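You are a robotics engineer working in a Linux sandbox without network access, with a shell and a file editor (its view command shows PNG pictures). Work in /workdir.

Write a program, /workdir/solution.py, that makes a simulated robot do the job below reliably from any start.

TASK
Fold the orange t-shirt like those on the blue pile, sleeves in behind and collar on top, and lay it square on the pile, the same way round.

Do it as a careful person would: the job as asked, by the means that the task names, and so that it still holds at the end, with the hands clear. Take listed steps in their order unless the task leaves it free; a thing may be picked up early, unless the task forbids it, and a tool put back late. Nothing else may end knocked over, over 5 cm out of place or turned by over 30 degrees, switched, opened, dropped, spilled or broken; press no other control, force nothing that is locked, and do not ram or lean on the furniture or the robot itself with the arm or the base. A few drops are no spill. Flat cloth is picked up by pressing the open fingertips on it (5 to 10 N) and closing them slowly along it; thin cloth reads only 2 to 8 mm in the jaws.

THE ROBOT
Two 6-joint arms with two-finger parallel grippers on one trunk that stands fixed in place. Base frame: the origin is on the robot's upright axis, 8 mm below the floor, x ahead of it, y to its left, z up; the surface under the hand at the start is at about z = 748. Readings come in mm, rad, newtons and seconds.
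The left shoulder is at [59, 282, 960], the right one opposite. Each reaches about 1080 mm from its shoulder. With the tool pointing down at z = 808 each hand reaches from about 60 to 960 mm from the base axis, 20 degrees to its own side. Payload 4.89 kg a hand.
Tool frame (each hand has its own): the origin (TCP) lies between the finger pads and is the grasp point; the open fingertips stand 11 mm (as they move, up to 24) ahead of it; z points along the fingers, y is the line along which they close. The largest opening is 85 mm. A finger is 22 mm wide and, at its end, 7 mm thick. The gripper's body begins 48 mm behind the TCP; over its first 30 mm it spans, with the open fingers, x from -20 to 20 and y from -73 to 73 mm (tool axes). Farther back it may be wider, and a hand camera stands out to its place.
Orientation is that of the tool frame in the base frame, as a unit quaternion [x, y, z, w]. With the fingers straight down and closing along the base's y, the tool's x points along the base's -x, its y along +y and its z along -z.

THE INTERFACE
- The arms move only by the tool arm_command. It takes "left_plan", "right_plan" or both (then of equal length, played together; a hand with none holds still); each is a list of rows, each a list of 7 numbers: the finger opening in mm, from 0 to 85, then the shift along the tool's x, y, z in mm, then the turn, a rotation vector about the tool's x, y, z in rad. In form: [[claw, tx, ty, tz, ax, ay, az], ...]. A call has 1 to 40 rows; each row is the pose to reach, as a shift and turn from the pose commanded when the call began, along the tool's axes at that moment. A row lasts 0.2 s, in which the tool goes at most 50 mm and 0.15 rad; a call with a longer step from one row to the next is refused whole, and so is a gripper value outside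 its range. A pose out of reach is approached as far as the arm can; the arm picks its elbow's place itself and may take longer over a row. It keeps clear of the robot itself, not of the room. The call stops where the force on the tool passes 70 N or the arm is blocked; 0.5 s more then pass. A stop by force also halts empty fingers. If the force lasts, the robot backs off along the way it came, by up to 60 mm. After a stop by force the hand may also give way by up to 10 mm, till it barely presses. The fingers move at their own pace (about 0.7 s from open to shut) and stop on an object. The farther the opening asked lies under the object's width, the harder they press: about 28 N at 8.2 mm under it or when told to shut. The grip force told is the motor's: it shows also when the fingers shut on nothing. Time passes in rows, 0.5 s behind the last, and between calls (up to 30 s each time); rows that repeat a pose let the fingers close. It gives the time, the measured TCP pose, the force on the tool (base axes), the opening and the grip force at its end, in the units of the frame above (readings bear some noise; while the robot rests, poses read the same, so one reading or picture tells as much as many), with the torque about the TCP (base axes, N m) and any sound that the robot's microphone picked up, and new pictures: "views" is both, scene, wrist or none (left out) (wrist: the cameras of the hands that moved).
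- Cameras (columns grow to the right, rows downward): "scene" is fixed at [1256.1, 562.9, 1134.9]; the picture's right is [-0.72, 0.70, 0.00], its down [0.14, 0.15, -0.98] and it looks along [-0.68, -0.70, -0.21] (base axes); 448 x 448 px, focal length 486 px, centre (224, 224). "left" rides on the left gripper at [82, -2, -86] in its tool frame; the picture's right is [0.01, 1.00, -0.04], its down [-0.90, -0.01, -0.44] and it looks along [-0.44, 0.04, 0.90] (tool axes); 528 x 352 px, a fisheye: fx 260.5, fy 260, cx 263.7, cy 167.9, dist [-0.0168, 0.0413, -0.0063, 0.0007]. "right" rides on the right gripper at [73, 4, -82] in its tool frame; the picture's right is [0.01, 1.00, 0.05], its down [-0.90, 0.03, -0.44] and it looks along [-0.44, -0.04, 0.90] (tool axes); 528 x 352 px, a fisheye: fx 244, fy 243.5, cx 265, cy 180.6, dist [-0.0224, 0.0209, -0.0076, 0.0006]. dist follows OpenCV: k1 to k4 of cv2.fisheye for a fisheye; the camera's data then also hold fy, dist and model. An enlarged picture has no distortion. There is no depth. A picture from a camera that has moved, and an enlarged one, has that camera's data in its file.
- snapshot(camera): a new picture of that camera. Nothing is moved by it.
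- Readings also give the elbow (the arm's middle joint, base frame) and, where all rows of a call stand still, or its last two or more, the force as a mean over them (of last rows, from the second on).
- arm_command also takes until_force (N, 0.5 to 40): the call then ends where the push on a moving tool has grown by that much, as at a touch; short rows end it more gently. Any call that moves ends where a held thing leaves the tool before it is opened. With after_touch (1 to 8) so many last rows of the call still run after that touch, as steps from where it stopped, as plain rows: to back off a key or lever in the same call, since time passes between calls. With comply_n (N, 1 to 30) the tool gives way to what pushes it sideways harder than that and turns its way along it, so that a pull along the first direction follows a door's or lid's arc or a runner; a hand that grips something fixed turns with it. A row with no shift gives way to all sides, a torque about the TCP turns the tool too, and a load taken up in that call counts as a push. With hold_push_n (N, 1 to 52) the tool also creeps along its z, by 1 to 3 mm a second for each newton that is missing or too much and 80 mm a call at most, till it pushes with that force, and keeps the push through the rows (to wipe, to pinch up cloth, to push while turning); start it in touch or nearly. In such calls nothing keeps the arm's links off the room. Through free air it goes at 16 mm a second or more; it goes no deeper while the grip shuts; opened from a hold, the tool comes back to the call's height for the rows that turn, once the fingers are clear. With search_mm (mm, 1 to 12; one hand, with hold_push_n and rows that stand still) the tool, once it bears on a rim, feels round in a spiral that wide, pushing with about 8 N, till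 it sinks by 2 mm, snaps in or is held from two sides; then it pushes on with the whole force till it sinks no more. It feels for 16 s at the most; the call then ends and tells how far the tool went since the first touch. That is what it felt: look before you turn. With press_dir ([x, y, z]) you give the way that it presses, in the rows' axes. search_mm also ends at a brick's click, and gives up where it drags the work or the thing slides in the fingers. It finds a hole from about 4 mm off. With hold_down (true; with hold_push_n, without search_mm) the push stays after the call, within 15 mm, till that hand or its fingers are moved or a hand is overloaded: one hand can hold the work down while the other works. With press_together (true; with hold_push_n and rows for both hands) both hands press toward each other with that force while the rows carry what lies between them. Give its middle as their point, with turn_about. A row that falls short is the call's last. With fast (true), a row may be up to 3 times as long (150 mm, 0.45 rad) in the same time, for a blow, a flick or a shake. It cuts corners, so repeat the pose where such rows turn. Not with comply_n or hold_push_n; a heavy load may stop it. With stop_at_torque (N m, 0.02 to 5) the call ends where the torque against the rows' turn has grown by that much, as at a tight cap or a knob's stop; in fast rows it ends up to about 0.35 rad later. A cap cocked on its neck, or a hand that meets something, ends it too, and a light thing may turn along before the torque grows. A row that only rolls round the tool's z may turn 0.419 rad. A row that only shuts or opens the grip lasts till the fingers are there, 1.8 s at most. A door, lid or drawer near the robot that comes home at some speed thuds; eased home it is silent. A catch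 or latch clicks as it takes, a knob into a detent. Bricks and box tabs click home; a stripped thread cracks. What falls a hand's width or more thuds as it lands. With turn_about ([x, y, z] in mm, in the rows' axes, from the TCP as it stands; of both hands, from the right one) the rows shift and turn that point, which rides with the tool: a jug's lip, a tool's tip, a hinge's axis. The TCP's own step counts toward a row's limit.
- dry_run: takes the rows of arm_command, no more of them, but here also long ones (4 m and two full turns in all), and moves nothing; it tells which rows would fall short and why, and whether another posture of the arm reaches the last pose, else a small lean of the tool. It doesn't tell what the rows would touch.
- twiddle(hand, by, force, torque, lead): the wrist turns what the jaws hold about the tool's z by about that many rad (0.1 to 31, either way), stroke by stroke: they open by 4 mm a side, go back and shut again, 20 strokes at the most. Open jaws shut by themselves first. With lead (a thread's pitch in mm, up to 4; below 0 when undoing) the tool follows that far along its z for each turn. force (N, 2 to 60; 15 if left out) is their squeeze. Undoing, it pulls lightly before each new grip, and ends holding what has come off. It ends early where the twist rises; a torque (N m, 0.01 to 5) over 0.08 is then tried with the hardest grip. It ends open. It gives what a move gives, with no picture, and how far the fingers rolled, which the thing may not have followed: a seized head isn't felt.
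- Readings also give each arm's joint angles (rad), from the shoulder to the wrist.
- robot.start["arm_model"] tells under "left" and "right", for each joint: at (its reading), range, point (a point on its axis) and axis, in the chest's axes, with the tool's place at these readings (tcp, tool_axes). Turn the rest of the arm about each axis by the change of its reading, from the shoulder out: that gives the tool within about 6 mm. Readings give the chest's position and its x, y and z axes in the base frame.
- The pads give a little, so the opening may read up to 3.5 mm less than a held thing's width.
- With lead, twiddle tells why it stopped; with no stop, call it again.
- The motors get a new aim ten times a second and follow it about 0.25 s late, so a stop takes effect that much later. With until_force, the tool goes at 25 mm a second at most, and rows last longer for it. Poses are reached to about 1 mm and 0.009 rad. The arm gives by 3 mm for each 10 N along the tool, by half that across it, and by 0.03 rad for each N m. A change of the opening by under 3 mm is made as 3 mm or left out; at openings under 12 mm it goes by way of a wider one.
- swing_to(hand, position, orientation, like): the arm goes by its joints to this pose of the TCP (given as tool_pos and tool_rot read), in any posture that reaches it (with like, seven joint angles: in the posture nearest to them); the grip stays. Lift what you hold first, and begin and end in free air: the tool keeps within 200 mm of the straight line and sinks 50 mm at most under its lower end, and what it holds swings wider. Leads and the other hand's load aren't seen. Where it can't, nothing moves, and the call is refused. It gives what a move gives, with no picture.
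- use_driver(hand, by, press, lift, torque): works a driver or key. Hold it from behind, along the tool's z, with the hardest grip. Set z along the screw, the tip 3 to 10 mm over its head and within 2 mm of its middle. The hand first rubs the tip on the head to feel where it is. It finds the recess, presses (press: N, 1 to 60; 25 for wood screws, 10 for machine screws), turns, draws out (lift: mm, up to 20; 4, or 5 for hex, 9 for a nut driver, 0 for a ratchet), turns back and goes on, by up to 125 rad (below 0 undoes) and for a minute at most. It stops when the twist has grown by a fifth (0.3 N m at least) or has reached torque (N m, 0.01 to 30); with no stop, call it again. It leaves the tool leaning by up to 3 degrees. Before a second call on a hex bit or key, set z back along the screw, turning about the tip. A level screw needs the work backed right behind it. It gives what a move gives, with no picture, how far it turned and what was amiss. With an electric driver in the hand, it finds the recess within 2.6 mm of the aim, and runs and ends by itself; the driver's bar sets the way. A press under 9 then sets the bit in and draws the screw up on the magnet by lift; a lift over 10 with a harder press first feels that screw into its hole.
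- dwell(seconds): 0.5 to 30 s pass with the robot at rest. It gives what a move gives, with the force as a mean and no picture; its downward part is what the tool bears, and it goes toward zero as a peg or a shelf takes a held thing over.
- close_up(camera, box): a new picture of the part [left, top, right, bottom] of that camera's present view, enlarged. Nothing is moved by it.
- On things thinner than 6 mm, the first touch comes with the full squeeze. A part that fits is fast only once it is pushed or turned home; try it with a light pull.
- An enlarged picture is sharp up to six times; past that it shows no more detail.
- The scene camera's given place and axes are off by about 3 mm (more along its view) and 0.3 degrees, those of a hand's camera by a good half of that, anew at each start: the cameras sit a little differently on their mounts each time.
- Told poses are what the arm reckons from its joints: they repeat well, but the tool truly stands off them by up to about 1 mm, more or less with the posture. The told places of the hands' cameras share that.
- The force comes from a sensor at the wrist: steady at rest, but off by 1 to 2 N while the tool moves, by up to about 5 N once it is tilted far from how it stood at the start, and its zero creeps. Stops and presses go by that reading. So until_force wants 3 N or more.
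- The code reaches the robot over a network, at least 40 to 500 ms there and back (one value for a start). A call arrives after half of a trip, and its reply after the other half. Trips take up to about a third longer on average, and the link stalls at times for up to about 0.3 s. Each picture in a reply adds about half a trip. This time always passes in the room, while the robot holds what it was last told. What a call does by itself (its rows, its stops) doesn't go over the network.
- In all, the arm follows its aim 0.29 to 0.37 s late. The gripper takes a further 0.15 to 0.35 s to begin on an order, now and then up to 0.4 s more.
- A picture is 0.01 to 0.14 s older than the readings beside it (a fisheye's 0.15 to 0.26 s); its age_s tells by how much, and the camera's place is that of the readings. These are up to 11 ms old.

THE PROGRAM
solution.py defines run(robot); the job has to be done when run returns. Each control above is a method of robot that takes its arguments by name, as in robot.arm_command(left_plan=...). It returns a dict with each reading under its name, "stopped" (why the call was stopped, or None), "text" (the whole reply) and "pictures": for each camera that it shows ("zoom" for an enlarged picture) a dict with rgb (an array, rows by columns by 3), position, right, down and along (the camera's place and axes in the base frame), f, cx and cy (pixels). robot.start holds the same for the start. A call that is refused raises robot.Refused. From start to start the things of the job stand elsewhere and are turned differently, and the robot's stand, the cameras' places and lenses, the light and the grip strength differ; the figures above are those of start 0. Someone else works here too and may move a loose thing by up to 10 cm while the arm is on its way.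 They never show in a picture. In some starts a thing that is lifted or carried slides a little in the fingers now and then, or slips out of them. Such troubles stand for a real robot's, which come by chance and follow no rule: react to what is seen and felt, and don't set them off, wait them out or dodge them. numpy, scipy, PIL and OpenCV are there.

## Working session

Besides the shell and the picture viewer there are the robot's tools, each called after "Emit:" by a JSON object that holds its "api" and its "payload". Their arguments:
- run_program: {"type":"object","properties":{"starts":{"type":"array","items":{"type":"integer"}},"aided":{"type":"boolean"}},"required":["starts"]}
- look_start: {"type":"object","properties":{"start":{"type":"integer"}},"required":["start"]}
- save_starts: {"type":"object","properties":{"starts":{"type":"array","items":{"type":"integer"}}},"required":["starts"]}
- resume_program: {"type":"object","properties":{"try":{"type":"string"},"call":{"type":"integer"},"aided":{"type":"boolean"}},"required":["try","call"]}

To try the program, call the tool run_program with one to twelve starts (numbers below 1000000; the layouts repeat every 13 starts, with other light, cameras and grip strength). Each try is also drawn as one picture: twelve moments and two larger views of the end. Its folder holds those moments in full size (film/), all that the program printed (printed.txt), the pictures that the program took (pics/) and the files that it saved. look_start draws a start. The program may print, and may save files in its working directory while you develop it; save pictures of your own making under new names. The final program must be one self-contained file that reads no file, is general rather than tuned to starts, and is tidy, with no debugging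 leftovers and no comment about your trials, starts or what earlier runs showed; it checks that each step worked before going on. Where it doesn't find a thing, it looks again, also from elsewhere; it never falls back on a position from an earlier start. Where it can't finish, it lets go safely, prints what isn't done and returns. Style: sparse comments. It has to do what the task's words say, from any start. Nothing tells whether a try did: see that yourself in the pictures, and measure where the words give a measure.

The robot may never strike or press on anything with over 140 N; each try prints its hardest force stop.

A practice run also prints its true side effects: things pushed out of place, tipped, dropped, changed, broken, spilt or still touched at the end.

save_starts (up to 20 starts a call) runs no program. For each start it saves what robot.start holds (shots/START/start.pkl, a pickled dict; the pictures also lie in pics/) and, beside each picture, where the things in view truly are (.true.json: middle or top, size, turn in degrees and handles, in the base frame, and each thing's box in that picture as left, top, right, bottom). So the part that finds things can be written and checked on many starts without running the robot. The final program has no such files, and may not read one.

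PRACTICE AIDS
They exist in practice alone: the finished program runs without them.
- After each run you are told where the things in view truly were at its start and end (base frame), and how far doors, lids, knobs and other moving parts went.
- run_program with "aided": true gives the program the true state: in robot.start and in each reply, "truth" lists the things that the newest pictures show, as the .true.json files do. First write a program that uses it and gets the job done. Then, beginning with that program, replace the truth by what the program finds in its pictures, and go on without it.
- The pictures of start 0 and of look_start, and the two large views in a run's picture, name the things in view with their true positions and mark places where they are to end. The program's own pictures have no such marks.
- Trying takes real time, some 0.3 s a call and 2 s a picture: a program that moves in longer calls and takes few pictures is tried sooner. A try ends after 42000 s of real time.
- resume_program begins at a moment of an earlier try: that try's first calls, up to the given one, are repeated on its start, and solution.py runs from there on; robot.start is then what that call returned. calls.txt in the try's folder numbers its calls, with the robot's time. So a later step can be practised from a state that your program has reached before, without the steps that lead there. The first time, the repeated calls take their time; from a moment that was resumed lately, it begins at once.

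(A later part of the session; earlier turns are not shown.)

```bash
cd /workdir; ls; wc -l src/*; cat fin.sh mk.sh; cat src/g_cloth.py
```

```text
dev
fin.sh
final_044.py.txt
final_051.py.txt
lg.sh
mk.sh
mv.sh
pics
runs
shots
solution.py
sp.sh
src
src_036
src_037
src_041
src_043
src_044
src_050
src_051
src_053
st.sh
start0
   66 src/a_geo.py
   52 src/b_kin.py
  217 src/c_arms.py
  190 src/d_see.py
  234 src/e_shirt.py
  192 src/f_eyes.py
  409 src/g_cloth.py
  342 src/h_job.py
 1702 total
#!/bin/bash
cd /workdir
cat src/*.py | grep -v '^ *mark(\|^ *final(' > solution.py
python3 -m py_compile solution.py && rm -rf __pycache__ && wc -l solution.py
#!/bin/bash
# usage: mk.sh dev/tX.py  -> solution.py with dev hooks
cd /workdir
cat src/*.py dev/hooks.py "$@" > solution.py
echo -e "\nrun = guarded(run)" >> solution.py
python3 -m py_compile solution.py && rm -rf __pycache__ && wc -l solution.py


# ---------------------------------------------------------------- handling cloth

HOVER, HANG, PINCH, JAWS, INSET, BITE = 100.0, 480.0, 0.5, 26.0, 12.0, 45.0
CLIMB = ((320, 40), (200, 95), (120, 115), (70, 112), (30, 78), (8, 38), (0, 16))  # (way to go, height over the pile)
LEVEL = np.zeros(2)  # the dip of a hand that bears on both fingertips
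HANGING = (-4.0, 8.0)  # how the length and width of a folded shirt change as it hangs from its side
SAG = 0.10  # by this angle a folded shirt that hangs from its side sags toward its collar


def at(spots, height, **more):
    return {**{h: Aim(xyz(p, height)) for h, p in spots.items()}, **more}


def shifted(leg, shifts, share=1.0):
    return {k: aim._replace(tip=aim.tip + share * shifts[k]) if k in shifts else aim for k, aim in leg.items()}


def raised(leg, by):
    return shifted(leg, dict.fromkeys(HANDS, UP), by)


def arc(start, end, height, drag=0.0, swerve=0.0):
    """The path of an edge that is turned over from start to end.

    In rising it draws the cloth back by drag; in falling it runs ahead and swings to its left by swerve.
    """
    aside = swerve * np.c_[[0, 0, 0, 1, 1, 0.6, 0]]
    t = np.pi * np.c_[[0.31 if drag else 0.25, 0.38, 0.5, 0.62, 0.75, 0.88, 1]] + abs(aside) / 160
    span, back = end - start, drag * unit(start - end)
    bow = np.c_[start + back + span * (1 - np.cos(t)) / 2 + aside * left_of(unit(span)),
                np.maximum(height * t / np.pi, 0.41 * norm(span) * np.sin(t))]
    return np.vstack([xyz(start, PINCH), xyz(start + 0.04 * span + 0.3 * back, 0.15 * norm(span)), bow])


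class Hands:
    def __init__(self, arms, bench):
        self.arms, self.bench, self.hanging, self.pulls = arms, bench, False, 0

    def approaches(self, spots, inward, opening=JAWS, dip=0.12, slack=np.pi / 2, height=PINCH):
        """Ways to set open jaws on the spots, if possible so that they close across the cloth's edge."""
        arms, choices = self.arms, []
        for h, p in spots.items():
            ahead = arms.ahead(h, p)
            choices.append([])
            for square in bearing(inward[h]) + np.array([0.5, -0.5]) * np.pi:
                aims = [(Aim(xyz(p, height), ahead + wrap(square + off - ahead), opening, None, dip * inward[h]), off)
                        for off in np.linspace(-slack, slack, 9)]
                choices[-1].append(min(aims, key=lambda item: arms.cost(h, item[0]) + 2 * item[1] ** 2)[0])
        idle = {h: arms.rest(h) for h in HANDS if h not in spots}
        return [[{**{h: Aim(a.tip + HOVER * UP, a.yaw, opening) for h, a in zip(spots, aims)}, **idle},
                 {h: a._replace(tip=a.tip + 28 * UP) for h, a in zip(spots, aims)},
                 {**dict(zip(spots, aims)), "step": 7}] for aims in itertools.product(*choices)]

    def touch(self, hand):
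        """Lowers the hand till it bears on the cloth, and tells the height."""
        now = self.arms.now(hand)
        self.arms.move({**{h: self.arms.now(h) for h in HANDS}, hand: now._replace(tip=xyz(now.tip, -4.0 - now.claw / 8))},
                       step=4.0, until_force=3.5, tolerance=30)
        return self.arms.now(hand).tip[2]

    def jaws(self, hands, opening):
        self.arms.move({h: self.arms.now(h)._replace(claw=opening if h in hands else None) for h in HANDS}, tolerance=30)

    def pinch(self, legs, least=1.0):
        """Plays the approach with which the legs begin and shuts the jaws, anew if they hold too little."""
        arms, hands = self.arms, [h for h in HANDS if h in legs[1]]
        self.pulls = 0
        arms.move(*legs[:3], then=legs[3:])
        self.jaws(hands, 0.0)
        for h in hands:
            if arms.opening(h) <= least:
                still, dip = {k: arms.now(k) for k in HANDS}, legs[2][h].dip
                tip, yaw, _, lean, _ = still[h]
                wider = legs[0][h].claw + 12
                tries = [[{**still, h: Aim(tip + xyz(8 * k * unit(dip), z + 1.5 * k), yaw, wider, lean - 0.6 * k * dip),
                           "rows": 4} for z in (20, -2.5)] for k in (1.0, 0.5, 0.0)]
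                arms.move(*next((again for again in tries if arms.plan(again)[1] < 8), tries[-1]), tolerance=20)
                self.jaws([h], 0.0)
        return all(arms.holds(h) for h in hands)

    def check(self, hands):
        for h in hands:
            if not self.arms.holds(h):
                raise Setback(f"the {h} hand holds no cloth")

    def let_go(self, wipes, opening=JAWS, steady=()):
        """Opens, and strokes the pinched edge flat along the wipes."""
        arms = self.arms
        ends, still = {h: arms.now(h).tip + xyz(wipes[h], 0.0) for h in wipes}, {h: arms.now(h) for h in steady}
        self.jaws(wipes, opening)
        arms.move({**still, **{h: Aim(p) for h, p in ends.items()}, "step": 10},
                  {**still, **{h: Aim(p + 90 * UP) for h, p in ends.items()}}, tolerance=30)

    def reach(self, tracks):
        """The reach that is to spare when each hand takes one of the two tracks."""
        return max(min(self.arms.spare(h, t).min() for h, t in zip(hands, tracks)) for hands in (HANDS, HANDS[::-1]))

    def plan_fold(self, paths, **pinch):
        """The legs that pinch where the two paths begin and follow them."""
        ways = []
        for hands in (HANDS, HANDS[::-1]):
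            tracks = dict(zip(hands, paths))
            if min(self.arms.spare(h, path).min() for h, path in tracks.items()) > 0:
                spots = {h: path[0, :2] for h, path in tracks.items()}
                carry = [{**{h: Aim(p) for h, p in zip(hands, points)}, "step": 22} for points in zip(*paths)]
                inward = {h: unit((path[-1] - path[4])[:2]) for h, path in tracks.items()}
                ways += [down + carry[1:] for down in self.approaches(spots, inward, **pinch)]
        return self.arms.easiest(ways)

    def fold(self, legs, wipe, least, doubled=0.0, drift=lambda: np.zeros(2)):
        """Plays a planned fold, following the drift of the cloth below. False if it had to be taken back."""
        arms = self.arms
        onward = {h: unit((legs[-1][h].tip - legs[6][h].tip)[:2]) for h in HANDS}
        if not self.pinch(legs, least):
            self.let_go({h: 0 * onward[h] for h in HANDS})
            return False
        # A second pinch, one with fingers that point outward, or one that doubles the cloth takes it farther in.
        deeper = {h: (arms.now(h).tip - legs[2][h].tip)[:2] @ onward[h]
                  + 80 * np.clip(-0.1 - arms.now(h).lean @ onward[h], 0, 0.3)
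                  + doubled * np.clip(arms.opening(h) - 2.8, -0.5, 0.5) for h in HANDS}
        arms.move(*legs[3:7], then=legs[7:])
        if not all(arms.holds(h) for h in HANDS):
            behind = [leg for leg in (legs[4], legs[3]) if all(leg[h].tip[2] < arms.now(h).tip[2] for h in HANDS)]
            arms.move(*behind, raised(legs[2], 10.0), tolerance=30)
            self.let_go({h: -wipe * onward[h] for h in HANDS})
            return False
        shift = drift()
        farther = shift @ onward["left"]
        if farther > 5 and arms.plan([shifted(leg, dict.fromkeys(HANDS, xyz(shift, 0))) for leg in legs[7:]])[1] > 3:
            pull = xyz(-(farther + 5) * onward["left"], 0.0)
            arms.move(shifted(legs[4], dict.fromkeys(HANDS, pull)), legs[6], then=legs[7:])
            shift = drift()
        shifts = {h: xyz(shift - deeper[h] * onward[h], 0.0) for h in HANDS}
        descent = [shifted(leg, shifts, share) for share, leg in zip((0.5, 0.9, 1, 1), legs[7:])]
        if not arms.move(*descent, tolerance=30):
            arms.move(descent[-1], tolerance=30)
        self.let_go({h: wipe * onward[h] for h in HANDS})
        return True

    def plan_slide(self, spots, before, after, opening=JAWS):
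        """Ways to press open fingertips on the spots and slide the cloth from one frame to the other."""
        turn = after.angle - before.angle
        frames = [Frame(before.origin + k * (after.origin - before.origin), before.angle + k * turn)
                  for k in np.linspace(0, 1, 2 + int(abs(turn) / 0.25))[1:]]
        across = {h: towards(self.arms.ahead(h, p) + (np.pi - turn) / 2) for h, p in spots.items()}
        return [down + [{**{h: Aim(xyz(f.place(before.own(p)), PINCH), down[0][h].yaw + f.angle - before.angle, dip=LEVEL)
                            for h, p in spots.items()}, "step": 18} for f in frames]
                for down in self.approaches(spots, across, opening, dip=0.0)]

    def plan_stretch(self, spots, by):
        """The legs that press on two spots and stroke them apart."""
        ways = []
        for hands in (HANDS, HANDS[::-1]):
            pair = dict(zip(hands, spots))
            outward = {h: unit(p - pair[OTHER[h]]) for h, p in pair.items()}
            stroke = {**{h: Aim(xyz(p + by / 2 * outward[h], PINCH), dip=LEVEL) for h, p in pair.items()}, "step": 6}
            ways += [down + [stroke] for down in self.approaches(pair, {h: left_of(outward[h]) for h in HANDS}, 50.0, 0.0)]
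        return self.arms.easiest(ways)

    def slide(self, legs, thickness=0.0):
        arms = self.arms
        hands = [h for h in HANDS if h in legs[1]]
        arms.move(legs[0], raised(legs[1], thickness), then=legs[2:])
        heights = {h: self.touch(h) - 2.0 for h in hands}
        arms.move(*({**leg, **{h: leg[h]._replace(tip=xyz(leg[h].tip, heights[h])) for h in hands}} for leg in legs[2:]),
                  {h: Aim(xyz(legs[-1][h].tip, HOVER + 20)) for h in hands})

    def pat(self, frame, spots, floor=0.0):
        """Presses the cloth flat with open fingertips at the spots (along, across, height) of the frame."""
        arms = self.arms
        tips = [xyz(frame.place(spot[:2]), floor + spot[2]) for spot in spots]
        ways = [down[:1] + [{h: Aim(tip + z * UP), "step": step} for tip in tips for z, step in ((50, 45), (0, 12), (50, 30))]
                + [{h: Aim(tips[-1] + HOVER * UP)}] for h in HANDS
                for down in self.approaches({h: tips[0][:2]}, {h: left_of(towards(frame.angle))}, 45.0, 0.0, height=floor + 8)]
        legs = arms.easiest(ways)
        if legs:
            arms.move(*legs)

    def tuck(self, frame, pushes, floor):
        """Pushes cloth in with the flat of the shut fingers, and pats it down."""
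        arms, bench = self.arms, self.bench
        pushes = pushes[bench.grid.sample(bench.skyline[RADII[3]], frame.place(pushes[:, 0]), 0) <= floor]
        if not len(pushes):
            return
        start, end = frame.place(pushes[0])
        path = [(xyz(p, floor + 3), step) for a, b in frame.place(pushes) for p, step in ((a, 15), (b, 5), (a, 12))]
        ways = [[*down[:2], *({h: down[2][h]._replace(tip=p), "step": step} for p, step in path),
                 at({h: path[-1][0]}, floor + HOVER)] for h in HANDS for dip in (0.0, -0.25, -0.45)
                for down in self.approaches({h: start}, {h: unit(end - start)}, 0.0, dip, 0.3, floor + 3)]
        legs = arms.easiest(ways)
        if legs:
            arms.move(*legs)
            self.pat(frame, [(a, np.copysign(42, b), 14) for a, b in pushes[::2, 1]], floor)

    def abreast(self, u, height, width, **more):
        """Both hands astride the lane; u may differ between them."""
        u, width = np.broadcast_to(u, 2), min(width, self.bench.lane_width - 100)
        half = np.sqrt(width ** 2 - (u[0] - u[1]) ** 2) / 2
        return at({h: [u[k], self.bench.lane + SIDE[h] * half] for k, h in enumerate(HANDS)}, height, **more)

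    def plan_hold(self, grips, inward):
        """The legs that pinch the two grips and hang the shirt up by them."""
        line = grips["left"] - grips["right"]
        turn = wrap(np.pi / 2 - bearing(line))
        top = self.abreast(40.0, HANG, max(norm(line) - 30, 150.0), step=36)
        return self.arms.easiest([down + [{**top, **{h: top[h]._replace(yaw=down[0][h].yaw + turn) for h in HANDS}}]
                                  for down in self.approaches(grips, inward)])

    def hold_up(self, legs, widest):
        """Lifts the shirt and draws it taut between the hands; tells how far apart they are to stay."""
        arms = self.arms
        self.pinch(legs)
        self.check(HANDS)
        self.hanging = True
        arms.move(*legs[3:])
        self.check(HANDS)
        apart = self.abreast(40.0, HANG, widest, step=3)
        slack = arms.move({**apart, **{h: apart[h]._replace(lean=arms.now(h).lean) for h in HANDS}},
                          until_force=3.5, tolerance=40)
        width = norm(arms.now("left").tip - arms.now("right").tip) - (0 if slack else 14)
        arms.move(self.abreast(30.0, HANG, width))
        self.check(HANDS)
        return width

    def lay_out(self, width, goal):
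        """Draws the hanging shirt over the bench's edge, which smooths it, till the hands are at u = goal."""
        arms, lane = self.arms, self.bench.lane
        us = np.arange(goal, 100.0, -5.0)
        far = np.array([us[np.argmax(arms.spare(h, np.c_[us, 0 * us + lane + SIDE[h] * width / 2]) > 22)] for h in HANDS])
        far = np.minimum(far, far.min() + np.clip(2 * (goal - far.min() - 140), 0, 0.4 * width))
        arms.move(self.abreast(-80.0, HANG - 60, width), self.abreast(-80.0, 100.0, width),
                  self.abreast(50.0, 40.0, width, step=30), self.abreast(far.min() - 20, 30.0, width, step=30),
                  self.abreast(far, 12.0, width, step=20))
        self.check(HANDS)
        self.hanging = False
        long = HANDS[int(arms.spare("right", [goal, lane]) > arms.spare("left", [goal, lane]))]
        rest, overhangs = goal - far.mean(), goal - far.mean() > 150
        wipe = np.array([16.0, 0.0])
        self.let_go({h: wipe for h in ([long] if overhangs else HANDS)})
        if rest > 30:
            spot = np.array([far.mean() - 45, lane])
            idle = {} if overhangs else {OTHER[long]: arms.rest(OTHER[long])}
            ways = [[{long: Aim(xyz(spot, HOVER), arms.ahead(long, spot) + turn, 50.0), **idle},
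                     {long: Aim(xyz(spot, 30.0), dip=LEVEL)}, {long: Aim(xyz(spot + [rest, 0], 0.0), dip=LEVEL), "step": 20}]
                    for turn in (0.0, -0.4, 0.4, -0.8, 0.8)]
            *down, tow = arms.easiest(ways) or ways[0]
            arms.move(*down, then=[tow], tolerance=30)
            height = self.touch(long) - 2.0
            arms.move({long: arms.now(long)._replace(tip=xyz(spot, height))}, tolerance=30)
            if overhangs:
                self.let_go({OTHER[long]: wipe}, steady=[long])
            arms.move(raised(tow, height), at({long: tow[long].tip}, HOVER), tolerance=30)

    def single_pulls(self, sight, least):
        """Pulls by one hand, which the cloth trails: the spots pressed, the cloth's frames, and the effort."""
        spread = norm(sight.cloth - sight.middle).mean() ** 2
        for spot in (sight.snap(p, 35.0) for p in sight.outline[::22]):
            for off in (0.0, -0.3, 0.3, -0.6, 0.6):
                way, angle = turned(unit(spot - sight.middle), off), 0.0
                creasing = max(1.0, np.ptp(sight.outline @ left_of(way)) / 230) ** 2
                for length in range(25, 200, 25):
                    arm = turned(spot - sight.middle, angle)
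                    angle += 25 * left_of(arm) @ way / (spread + arm @ arm)
                    after = Frame(spot + length * way, angle)
                    hand = max(HANDS, key=lambda h: self.arms.spare(h, [spot, after.origin]).min())
                    if length >= least:
                        yield [{hand: spot}], Frame(spot, 0.0), after, creasing * (0.1 * length + 15 * abs(off))

    def double_pulls(self, sight, least):
        """The same for both hands, at two places along the leading edge."""
        inner = sight.cloth[sight.inside(sight.cloth) > 30]
        for way in towards(np.arange(16) * np.pi / 8):
            across = (inner - sight.middle) @ left_of(way)
            ends = [[inner[np.argmax(inner @ way - 4 * abs(across - k * end))] for k in (0.7, 0.5, 0.3)]
                    for end in (across.max(), across.min())]
            pairs = sorted(itertools.product(*ends), key=lambda pair: -norm(pair[0] - pair[1]))
            spots = [dict(zip(hands, pair)) for pair in pairs for hands in (HANDS, HANDS[::-1]) if norm(pair[0] - pair[1]) > 150]
            for length, bend in itertools.product(range(least, 200, 25), (0.0, -1.0, 1.0)):
                after = Frame(sight.middle + length * way, bend * length / 800)
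                yield spots, Frame(sight.middle, 0.0), after, (0.1 + 0.05 * abs(bend)) * length

    def plan_pull(self, sight, frame, lack, *tests):
        """The legs that pull the shirt over free bench to where its frame lacks least and passes the first test it can."""
        arms, bench, rim, options = self.arms, self.bench, sight.outline[::8], []
        room = min(8.0, bench.grid.sample(bench.room, rim).min())
        least = 25 * (1 + self.pulls % 3)
        for choices, before, after, effort in itertools.chain(self.single_pulls(sight, least), self.double_pulls(sight, least)):
            def carried(p):
                return after.place(before.own(p))

            moved = carried(rim)
            if bench.grid.sample(bench.room, moved).min() < room or moved[:, 0].min() < -20 or moved[:, 0].max() > 570:
                continue
            choices = [spots for spots in choices
                       if all(min(p[0], carried(p)[0]) > 25 and arms.spare(h, [p, carried(p)]).min() > 20
                              for h, p in spots.items())]
            if choices:
                goal = Frame(carried(frame.origin), frame.angle + after.angle)
                options.append((lack(goal) + effort, goal, choices[:4], before, after))
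        options = sorted(options, key=lambda option: option[0])[:30]
        for test, (_, goal, choices, before, after) in itertools.product(tests, options):
            for spots in choices if test(goal) else ():
                legs = arms.easiest(self.plan_slide(spots, before, after, 50.0))
                if legs:
                    self.pulls += 1
                    return legs
        return None

    def bring(self, sight, frame, lack, *tests, thickness=0.0):
        legs = self.plan_pull(sight, frame, lack, *tests, lambda goal: True)
        if legs is None:
            self.pulls += 1
            raise Setback("the shirt cannot be pulled into reach")
        self.slide(legs, thickness)

    def swivel(self, sight, angle):
        """Turns the spread shirt on the bench under both hands, as much of the angle as one stroke allows."""
        before = Frame(sight.middle, 0.0)
        rim = [sight.snap(sight.middle + 150 * towards(a), 45.0) for a in np.arange(12) * np.pi / 6]
        for most in (1.1, 0.8, 0.5):
            after = Frame(np.array([235.0, self.bench.lane]), np.clip(angle, -most, most))
            pairs = [(rim[k], rim[(k + n) % 12]) for k in range(12) for n in (4, 6, 8)]
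            pairs = [dict(zip(HANDS, pair)) for pair in sorted(pairs, key=lambda pair: -norm(pair[0] - pair[1]))]
            for spots in pairs:
                if all(self.arms.spare(h, [p, after.place(before.own(p))]).min() > 25 for h, p in spots.items()):
                    legs = self.arms.easiest(self.plan_slide(spots, before, after))
                    if legs:
                        return self.slide(legs)
        raise Setback("the shirt cannot be turned")

    def plan_stack(self, packet, edge, bite):
        """The legs that draw the folded shirt up on the pile by that place of its edge: steeply, so as not to push the pile."""
        pile, side = self.bench.pile, np.sign(edge[1])
        spot, goal = packet.place(edge - [0, side * (bite / 2 - 4)]), pile.place(edge - [0, side * (bite - 14)])
        angle = pile.angle + SAG * side
        inward, back = (-side * left_of(towards(a)) for a in (packet.angle, angle))
        ways = []
        for h in HANDS:
            downs = self.approaches({h: spot}, {h: inward}, bite + 8, 11 / (bite + 8), 0.0, PINCH - (bite - 33) / 6)
            for (hover, *down), pitch, roll in itertools.product(downs, np.arange(-0.15, 0.7, 0.15), (-0.2, 0, 0.25, 0.45)):
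                down = [{**leg, h: leg[h]._replace(lean=pitch * towards(packet.angle) + leg[h].dip)} for leg in down]
                climb = [Aim(xyz(goal + d * back, pile.height + z), hover[h].yaw + wrap(angle - packet.angle),
                             lean=pitch * towards(angle) - roll * (1 - d / CLIMB[0][0]) * back)
                         for d, z in CLIMB if d < (spot - goal) @ back]
                ways.append([hover, *down, *({h: aim, "step": 16} for aim in climb)])
        return self.arms.easiest(ways)

    def sweep(self, hand, inward):
        """Shuts the jaws while the inner finger stays in its place, so that it pins the layers and does not drag them."""
        still = {h: self.arms.now(h) for h in HANDS}
        start = still[hand]
        way = xyz((start.claw / 2 - 4) * inward, PINCH - start.tip[2])
        claws = [*np.linspace(start.claw, 14, round(start.claw / 10))[1:], 0.0, 0.0]
        self.arms.move(*({**still, hand: start._replace(tip=start.tip + share * way, claw=claw)}
                         for share, claw in zip(np.linspace(0.04, 1, len(claws)), claws)), tolerance=30)
        self.jaws([hand], 0.0)

    def stack(self, legs, least):
        """Plays the planned legs, but sets the edge down again if the jaws hold less than the least thickness."""
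        arms, hand = self.arms, next(h for h in HANDS if h in legs[1])
        inward, wipe = unit(legs[2][hand].dip), 0.6 * legs[2][hand].claw - 13
        arms.move(*legs[:3], then=legs[3:])
        self.sweep(hand, inward)
        shut = {hand: arms.now(hand), "step": 12}
        way = [shut, raised(shut, 35.0), *legs[3:]]
        for done, upto in ((1, 2), (2, len(way) - 5), (len(way) - 5, len(way))):
            if arms.opening(hand) < least:
                arms.move(*way[:done][::-1], tolerance=30)
                self.let_go({hand: -wipe * inward}, 40.0)
                raise Setback("the pinch has missed some of the layers")
            arms.move(*way[done:upto], then=way[upto:], tolerance=20)
        self.check([hand])
        self.let_go({hand: wipe * unit((legs[-1][hand].tip - legs[-3][hand].tip)[:2])}, 40.0)

    def pick_up(self, sight, floor):
        """Pinches the shirt at a far corner, so that it falls open when it is lifted."""
        arms, inner = self.arms, sight.cloth[sight.inside(sight.cloth) > 26]
        hand = max(HANDS, key=lambda h: arms.spare(h, sight.middle))
        spot = inner[np.argmax(inner @ [1, 0.6 * SIDE[OTHER[hand]]] + 3 * np.minimum(arms.spare(hand, inner) - 40, 0))]
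        legs = arms.easiest(self.approaches({hand: spot}, {hand: towards(np.pi)}, 40.0, 0.0, height=floor + 25))
        if legs is None:
            raise Setback("the shirt is out of reach")
        arms.move(*legs[:2], then=legs[2:])
        height = self.touch(hand) - 2.0
        arms.move({hand: arms.now(hand)._replace(tip=xyz(spot, height))}, tolerance=30)
        self.jaws([hand], 0.0)
        self.check([hand])
        self.hanging = True

    def put_down(self):
        """Lays what the hands still hold along the front of the bench, and lets go."""
        arms, lane = self.arms, self.bench.lane
        tips = {h: arms.now(h).tip for h in HANDS}
        holding = [h for h in HANDS if self.hanging and arms.holds(h)]
        if len(holding) == 1:
            h, = holding
            arms.move({k: Aim(xyz(tips[k], max(tips[k][2], 330.0))) for k in HANDS}, tolerance=40)
            arms.move({**at({h: [130, lane]}, 560.0), OTHER[h]: arms.rest(OTHER[h])},
                      *(at({h: [130, lane + SIDE[h] * v]}, z, step=30) for v, z in ((-190, 540), (160, 90), (185, 15))),
                      tolerance=40)
        elif holding:
            width = norm(tips["left"] - tips["right"])
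            arms.move(self.abreast(40.0, HANG, width), self.abreast(150.0, 20.0, width), tolerance=40)
        self.hanging = False
        low = [h for h in HANDS if arms.claw[h] == 0 or arms.now(h).tip[2] < 60]
        if low:
            self.let_go({h: np.zeros(2) for h in low}, 40.0)
```

```bash
cd /workdir; cat src/h_job.py
```

```text
# ---------------------------------------------------------------- the job

STATIONS = np.array([-360.0, -285.0, -210.0, -140.0, -90.0])  # places along the shirt, from its collar


class Job:
    """Each step begins with a fresh look. The shirt is folded face down, with its collar toward the robot."""

    def __init__(self, robot):
        self.bench = Bench()
        self.arms = Arms(robot, self.bench)
        self.eyes = Eyes(robot, self.arms, self.bench)
        self.hands = Hands(self.arms, self.bench)
        self.step, self.sides, self.half = self.survey, [], None
        self.heap_turned, self.face_up, self.flaws = False, False, {}
        self.shakes = self.strokes = self.misfolds = self.tucks = self.lifts = self.fresh_starts = 0

    def survey(self):
        self.eyes.find_bench()
        self.half = self.bench.pile.size[1] / 2 - 1
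        self.step = self.spread

    def look(self, height=5.0):
        sight = self.eyes.look(height)
        if np.mean(self.bench.pile.inside(sight.cloth) > 0) > 0.08:
            self.step = self.inspect
            raise Setback("the shirt has come to lie on the pile")
        return sight

    def spread(self):
        sight = self.look()
        frame = sight.fit(PATTERN)
        if sight.match(frame) > 0.5:
            sight.complete(sight.trunk(frame))
        known = sight.match(frame) > 0.3
        collar = known and sight.match(frame, SHOULDERS) > 0.55
        hem = (known and sight.match(frame, HEM) > 0.5) or (collar and abs(frame.angle) < 0.8 and sight.cut.sum() > 30)
        self.face_up |= collar and sight.neckline(frame) > 0.21
        face_down = collar and not self.face_up
        cover = np.sort(sight.inside(frame.place(TRUNK)))
        flat = sight.match(frame) > 0.55 and cover[0] > -25 and cover[1] > max(6 - 2 * self.shakes, -12)
        ready = face_down and flat and self.misfolds < 3
        pleats = 2 * BODY - sum(sight.edges(frame, STATIONS[:3]).values())
        askew = wrap(np.pi - frame.angle)
        mark(f"m={sight.match(frame):.2f} h={sight.match(frame, HEM):.2f} s={sight.match(frame, SHOULDERS):.2f} n={sight.neckline(frame):.2f} t={sight.inside(frame.place(TRUNK)).min():.0f}\n", (frame.place(PATTERN), (0, 255, 0), 1))
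        if collar and self.face_up and abs(frame.angle) > 0.8:
            self.hands.swivel(sight, -frame.angle)
        elif face_down and abs(askew) < 0.5 and self.smooth(sight, frame, pleats):
            return
        elif ready and abs(askew) < 0.5:
            self.sides = []
            self.fold_side(sight, sight.spine(self.half, []))
        elif ready and abs(askew) < 1.5:
            self.hands.swivel(sight, askew)
        elif hem and abs(frame.angle) < 1.9:
            self.shake_out(sight, frame, [(-LENGTH, BODY), (-LENGTH, -BODY)], 1)
        elif collar and abs(askew) < 1.5:
            self.shake_out(sight, frame, [(-42, 125), (-42, -125)], -1)
        else:
            self.open_heap(sight)

    def smooth(self, sight, frame, pleats):
        """Strokes the shirt apart if lengthwise pleats take that much from its width at the stations."""
        if self.strokes < 2 and np.median(pleats) > 11 and pleats.max() < 90:
            for a in (*STATIONS[np.argsort(-pleats)], *STATIONS[3:]):
                spots = [(a, side * (min(edge[0], BODY + 30) - 45)) for side, edge in sight.edges(frame, [a]).items()]
                legs = self.hands.plan_stretch(frame.place(spots), pleats.max() + 16)
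                if legs:
                    mark("smooth", (frame.place(spots), (255, 0, 0), 5))
                    self.strokes += 1
                    self.hands.slide(legs)
                    return True
        return False

    def open_heap(self, sight):
        arms, hands, tips = self.arms, self.hands, sight.tips()
        frame = Frame(sight.middle, 0.0)
        if norm(tips[0] - tips[1]) < 330 and not self.heap_turned:
            after = Frame(np.array([140.0, self.bench.lane]), wrap(np.pi / 2 - bearing(tips[0] - tips[1])))
            legs = arms.easiest([way for h in HANDS for way in hands.plan_slide({h: sight.middle}, frame, after, 85.0)])
            self.heap_turned = True
            if legs:
                return hands.slide(legs, 50.0)
        if sight.area > 55000:
            sleeve, corners = sight.sleeve(), sight.near_corners()
            if sleeve is not None and self.shakes % 4 < 3:
                tips = sleeve
            elif self.shakes % 2 and norm(corners[0] - corners[1]) > 170:
                tips = corners
        self.shake_out(sight, frame, frame.own(tips), 0)

    def shake_out(self, sight, frame, points, inward):
        """Hangs the shirt up by two points of the frame and lays it out again.

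        Inward is 1 at the hem, -1 at the shoulders and 0 where the points are just the ends of a bundle.
        """
        hands = self.hands
        points = np.array(points, float)
        grips = frame.own(np.array([sight.snap(p, INSET) for p in frame.place(points)]))
        mark(f"hold {inward}", (frame.place(grips), (255, 0, 0), 5))

        def from_edge(f):
            """How far the points lie from the bench's edge or, less a finger's room, from the things on it."""
            room = self.bench.grid.sample(self.bench.room, f.place(points))
            return min(f.place(points)[:, 0].min(), room.min() - 15)

        def spots(f):
            pair = f.place(grips)
            return dict(zip(HANDS, pair[np.argsort(-self.bench.world(xyz(pair, 0.0))[:, 1] - pair[:, 1])]))

        def spare(f):
            return min(self.arms.spare(h, p) for h, p in spots(f).items())

        def plan(f):
            if from_edge(f) > 14 and spare(f) > 0:
                middle = f.place(frame.own(sight.middle))
                return hands.plan_hold(spots(f), {h: inward * towards(f.angle) if inward else unit(middle - p)
                                                  for h, p in spots(f).items()})

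        legs = plan(frame)
        if legs is None:
            return hands.bring(sight, frame, lambda f: max(0, 50 - spare(f)) + 2 * max(0, 45 - from_edge(f)), plan)
        widest = {1: 2 * (BODY - INSET) + 6, -1: 260.0, 0: 500.0}[inward]
        self.face_up, self.strokes, self.misfolds = False, 0, 0
        hands.lay_out(hands.hold_up(legs, widest), 450.0)
        self.heap_turned, self.shakes = False, self.shakes + 1

    def fold_on(self):
        """Checks the side folds by the shirt's width, and makes the next fold."""
        sight = self.look(8.0)
        for sides in (self.sides, self.sides[:-1]):
            frame = sight.spine(self.half, sides)
            waist, chest = sight.edges(frame, range(-240, -401, -40)), sight.edges(frame, range(-70, -191, -30))
            misfit = waist[1] + waist[-1] - (2 * BODY - len(sides) * (BODY - self.half))
            mark(f"{misfit.round().astype(int).tolist()}{[chest[s].max() for s in sides]}\n".replace(" ", ""), (frame.place([(a, b * self.half) for a in range(0, -440, -8) for b in (-1, 0, 1)]), (0, 255, 0), 1))
            if sides and np.sort(abs(misfit))[-2] < 32 and all(chest[side].max() < self.half + 35 for side in sides):
                self.sides = sides
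                return (self.fold_side if len(sides) < 2 else self.fold_half)(sight, frame)
        self.step, self.misfolds = self.spread, self.misfolds + 1

    def pile_side(self, frame):
        return np.sign(frame.own(self.bench.pile.middle)[1])

    def fold_side(self, sight, frame):
        hands, moves = self.hands, {}
        wide = sum(np.clip(sight.edges(frame, [-70])[side][0] - self.half, -8, 15) for side in self.sides)
        grips = ((-128, 235), 16.0 + 8 * len(self.sides), 8 - 1.2 * wide), ((22 - LENGTH, BODY), 11.0, -8)
        for side in {1, -1} - set(self.sides):
            moves[side] = []
            gather = 5 * side * self.pile_side(frame)  # carrying narrows the side toward the pile
            for point, height, slack in grips:
                a, b = frame.own(sight.snap(frame.place(np.multiply(point, [1, side])), INSET))
                moves[side].append(((a, b), (a, side * (2 * self.half + slack + gather) - b), height))

        def paths(f, side):
            return [arc(f.place(start), f.place(end), height) for start, end, height in moves[side]]

        def lack(f):
            return max(0, 45 - max(hands.reach(paths(f, side)) for side in moves)) + 0.6 * max(0, 20 - f.origin[0])

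        def plan(f, slack=0.5):
            for side in sorted(moves, key=lambda side: -hands.reach(paths(f, side))):
                legs = hands.plan_fold(paths(f, side), opening=32.0, slack=slack)
                if legs:
                    return side, legs

        square = plan(frame)
        found = square or plan(frame, 1.5)
        if found is None:
            mark("bring")
            return hands.bring(sight, frame, lack, plan, lambda f: plan(f, 1.5))
        pull = None if square or hands.pulls else hands.plan_pull(sight, frame, lack, plan)
        if pull:
            mark("bring2")
            return hands.slide(pull)
        mark("side", ([found[1][k][h].tip for h in HANDS for k in (2, -1)], (255, 0, 0), 5))
        self.sides.append(found[0])
        self.step = self.fold_on
        if hands.fold(found[1], 12.0, 1.7, doubled=12.0) and len(self.sides) == 2:
            hands.pat(frame, [(-55, self.half - 36, 5), (-55, 36 - self.half, 5), (-132, -22, 7), (-132, 22, 7)])

    def fold_half(self, sight, frame):
        hands, hem = self.hands, sight.hem(frame)
        across = [side * (edge[0] - 16) for side, edge in sight.edges(frame, [-75]).items()]
        starts = np.array([(np.clip(sight.extent(frame, (-90, b), (1, 0)) - 103, -55, -28), b) for b in across])
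        # The upper sleeve dangles. Unless the shirt will be carried by its side, it is laid well inward, which shifts the hem.
        loose = self.sides[-1] * (self.sides[-1] != self.pile_side(frame))
        ends = hem + starts * [-1, 1] - [20, np.mean(across) - 6 * loose]

        def paths(f, drag):
            return [arc(f.place(start), f.place(end), 22.0, drag, 38.0 * loose * (loose * start[1] > 0))
                    for start, end in zip(starts, ends)]

        def drags(f):
            """The pulls that bring the hem within reach, best first; the fold should stay on the bench."""
            crease = f.place(hem + [200, 0])[0]
            return sorted(np.arange(0.0, crease + 40, 15.0), key=lambda drag: max(0, 45 - hands.reach(paths(f, drag)))
                          + 0.3 * abs(crease - drag - 90))

        def lack(f):
            return max(0, 20 - hands.reach(paths(f, drags(f)[0]))) + 2 * max(0, 55 - f.place(starts)[:, 0].min())

        def plan(f):
            for drag in drags(f)[:4] if f.place(starts)[:, 0].min() > 33 else ():
                legs = hands.plan_fold(paths(f, drag), opening=46.0, dip=0.15, slack=0.3)
                if legs:
                    return legs, f._replace(origin=f.place(drag * unit((starts - ends).mean(0))))

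        def drift():
            view = self.eyes.glance(drawn.place(hem))
            view.complete(view.trunk(drawn, self.half, self.sides))
            off = view.hem(drawn) - hem
            mark(f"drift {off.round()}"); peek(hands, "top", ("scene", "left", "right"))
            return turned(off, drawn.angle) * (abs(off) < [70, 35]).all()

        found = plan(frame)
        if found is None:
            mark("bring")
            return hands.bring(sight, frame, lack, plan)
        mark("half", (frame.place(np.vstack([starts, ends])), (255, 0, 0), 5))
        legs, drawn = found
        self.step = self.press
        if not hands.fold(legs, 28.0, 2.8, drift=drift):
            self.step = self.fold_on

    def press(self):
        """Checks the folded shirt's shape, and presses its creases."""
        sight, pile = self.look(12.0), self.bench.pile
        packet = sight.packet(pile.angle)
        mark(f"{packet.size.round()} {packet.angle:.2f} {sight.area / packet.size.prod():.2f}")
        if packet.size[0] > LENGTH - 60:
            self.step = self.fold_on
            return
        if (packet.size > pile.size + 45).any():
            return self.start_over(sight, 0.0)
        crease = 20 - packet.size[0] / 2
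        self.step = self.put_on_pile
        self.hands.pat(packet, [(crease, -48, 8), (crease, 48, 8), (20, 35, 11), (20, -35, 11)])

    def put_on_pile(self):
        self.eyes.look_at_pile()
        hands, sight, pile = self.hands, self.look(12.0), self.bench.pile
        packet = sight.packet(pile.angle)
        if self.tuck_in(sight, packet, 1):
            return
        mark(str(sight.flaws(pile, HANGING)))
        if self.fresh_starts < 2 and not sight.cut.any() and sum(sight.flaws(pile, HANGING).values()) > 2:
            return self.start_over(sight, 0.0)
        frame = Frame(packet.middle, packet.angle)
        mark(f"{packet.size.round()} {frame.angle:.2f}"); peek(hands, "packet", ("scene",))
        side, along = -np.sign(pile.own(frame.origin)[1]), frame.own(sight.middle)[0] - 4
        rim = sight.edges(frame, along + np.arange(-84, 85, 6))[side]
        edge = np.array([along, side * rim[12:17].max()])
        bite = BITE + np.clip(abs(edge[1]) - np.percentile(rim, 30) - 4 + 14 * self.lifts, 0, 15)

        def lack(f):
            ahead, aside = abs(pile.own(f.origin))
            return max(0, ahead - 25) + 2 * max(0, 290 - aside) + 300 * max(0, abs(wrap(f.angle - pile.angle)) - 0.1)

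        def plan(f):
            return lack(f) < 40 and hands.plan_stack(f, edge, bite)

        legs = plan(frame)
        if not legs:
            mark("bring")
            return hands.bring(sight, frame, lack, plan, thickness=25.0)
        mark(f"bite {bite:.0f}")
        self.step, self.lifts = self.press, self.lifts + 1
        hands.stack(legs, 4.6 if self.lifts < 3 else 1.0)
        self.step, self.tucks = self.inspect, 0
        stations = pile.size[0] * np.linspace(-0.34, 0.33, 5)
        hands.pat(pile, [(a, 44 * k * side, 11) for k in (1, -1) for a in stations[::k]], pile.height)

    def tuck_in(self, sight, oblong, most):
        """Tucks in what sticks out a little, at most so many times; tells whether it did."""
        sides = sight.tucks(oblong)
        if not sides or self.tucks >= most or max(norm(pushes[0, 0] - pushes[0, 1]) for pushes in sides) > 68:
            return False
        mark("tuck", (oblong.place(np.vstack(sides).reshape(-1, 2)), (255, 0, 0), 3))
        self.tucks += 1
        for pushes in sides:
            self.hands.tuck(oblong, pushes, oblong.height)
        return True

    def inspect(self):
        self.step, pile = self.press, self.bench.pile
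        sight, moved = self.eyes.look_on_pile()
        final(self, sight)
        self.step, self.flaws = self.inspect, sight.flaws(pile)
        droop = self.eyes.droop(sight)
        mark(f"droop {droop:.0f}")
        guide = sight.oblong(pile.angle)._replace(height=pile.height) if self.tucks else pile  # a tuck may shift the pile
        if droop > 11:
            self.flaws["a sleeve hangs out"] = droop
        elif not moved and self.tuck_in(sight, guide, 2):
            return
        outline = pile.own(sight.outline)
        off = abs(np.array([outline.max(0), -outline.min(0)]) - pile.size / 2).max()
        if moved or off > 24:
            self.flaws["it is not in line with the pile"] = 20 if moved else off - 24
        mark(str(self.flaws))
        if sum(self.flaws.values()) > 2 and (self.fresh_starts < 2 or off > 60):
            return self.start_over(sight, pile.height)
        self.step = None

    def start_over(self, sight, floor):
        print("The fold is not neat enough; opening the shirt again.")
        self.hands.pick_up(sight, floor)
        self.step, self.fresh_starts = self.spread, self.fresh_starts + 1
        self.shakes = self.tucks = self.lifts = 0
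        self.hands.put_down()
        if floor:
            self.eyes.look_at_pile()

    def withdraw(self):
        arms = self.arms
        for move in (self.hands.put_down, lambda: self.hands.jaws(HANDS, 60.0),
                     lambda: arms.move({h: arms.rest(h) for h in HANDS}, tolerance=25)):
            with contextlib.suppress(Setback, arms.robot.Refused):
                move()


def run(robot):
    job, setbacks = Job(robot), 0
    for _ in range(85):
        try:
            job.hands.put_down()
            job.step()
        except (Setback, ValueError, robot.Refused) as trouble:
            print(f"Setback: {trouble}")
            setbacks += 1
        if job.step is None or setbacks > 15 or job.arms.knocks > 2:
            break
    job.withdraw()
    if job.step:
        print(f"Not done: the shirt does not lie folded on the pile; gave up at the step '{job.step.__name__}'.")
    elif job.flaws:
        print(f"Not quite done: the folded shirt lies on the pile, but {' and '.join(job.flaws)}.")
    else:
        print("Done: the folded shirt lies square on the pile.")
```

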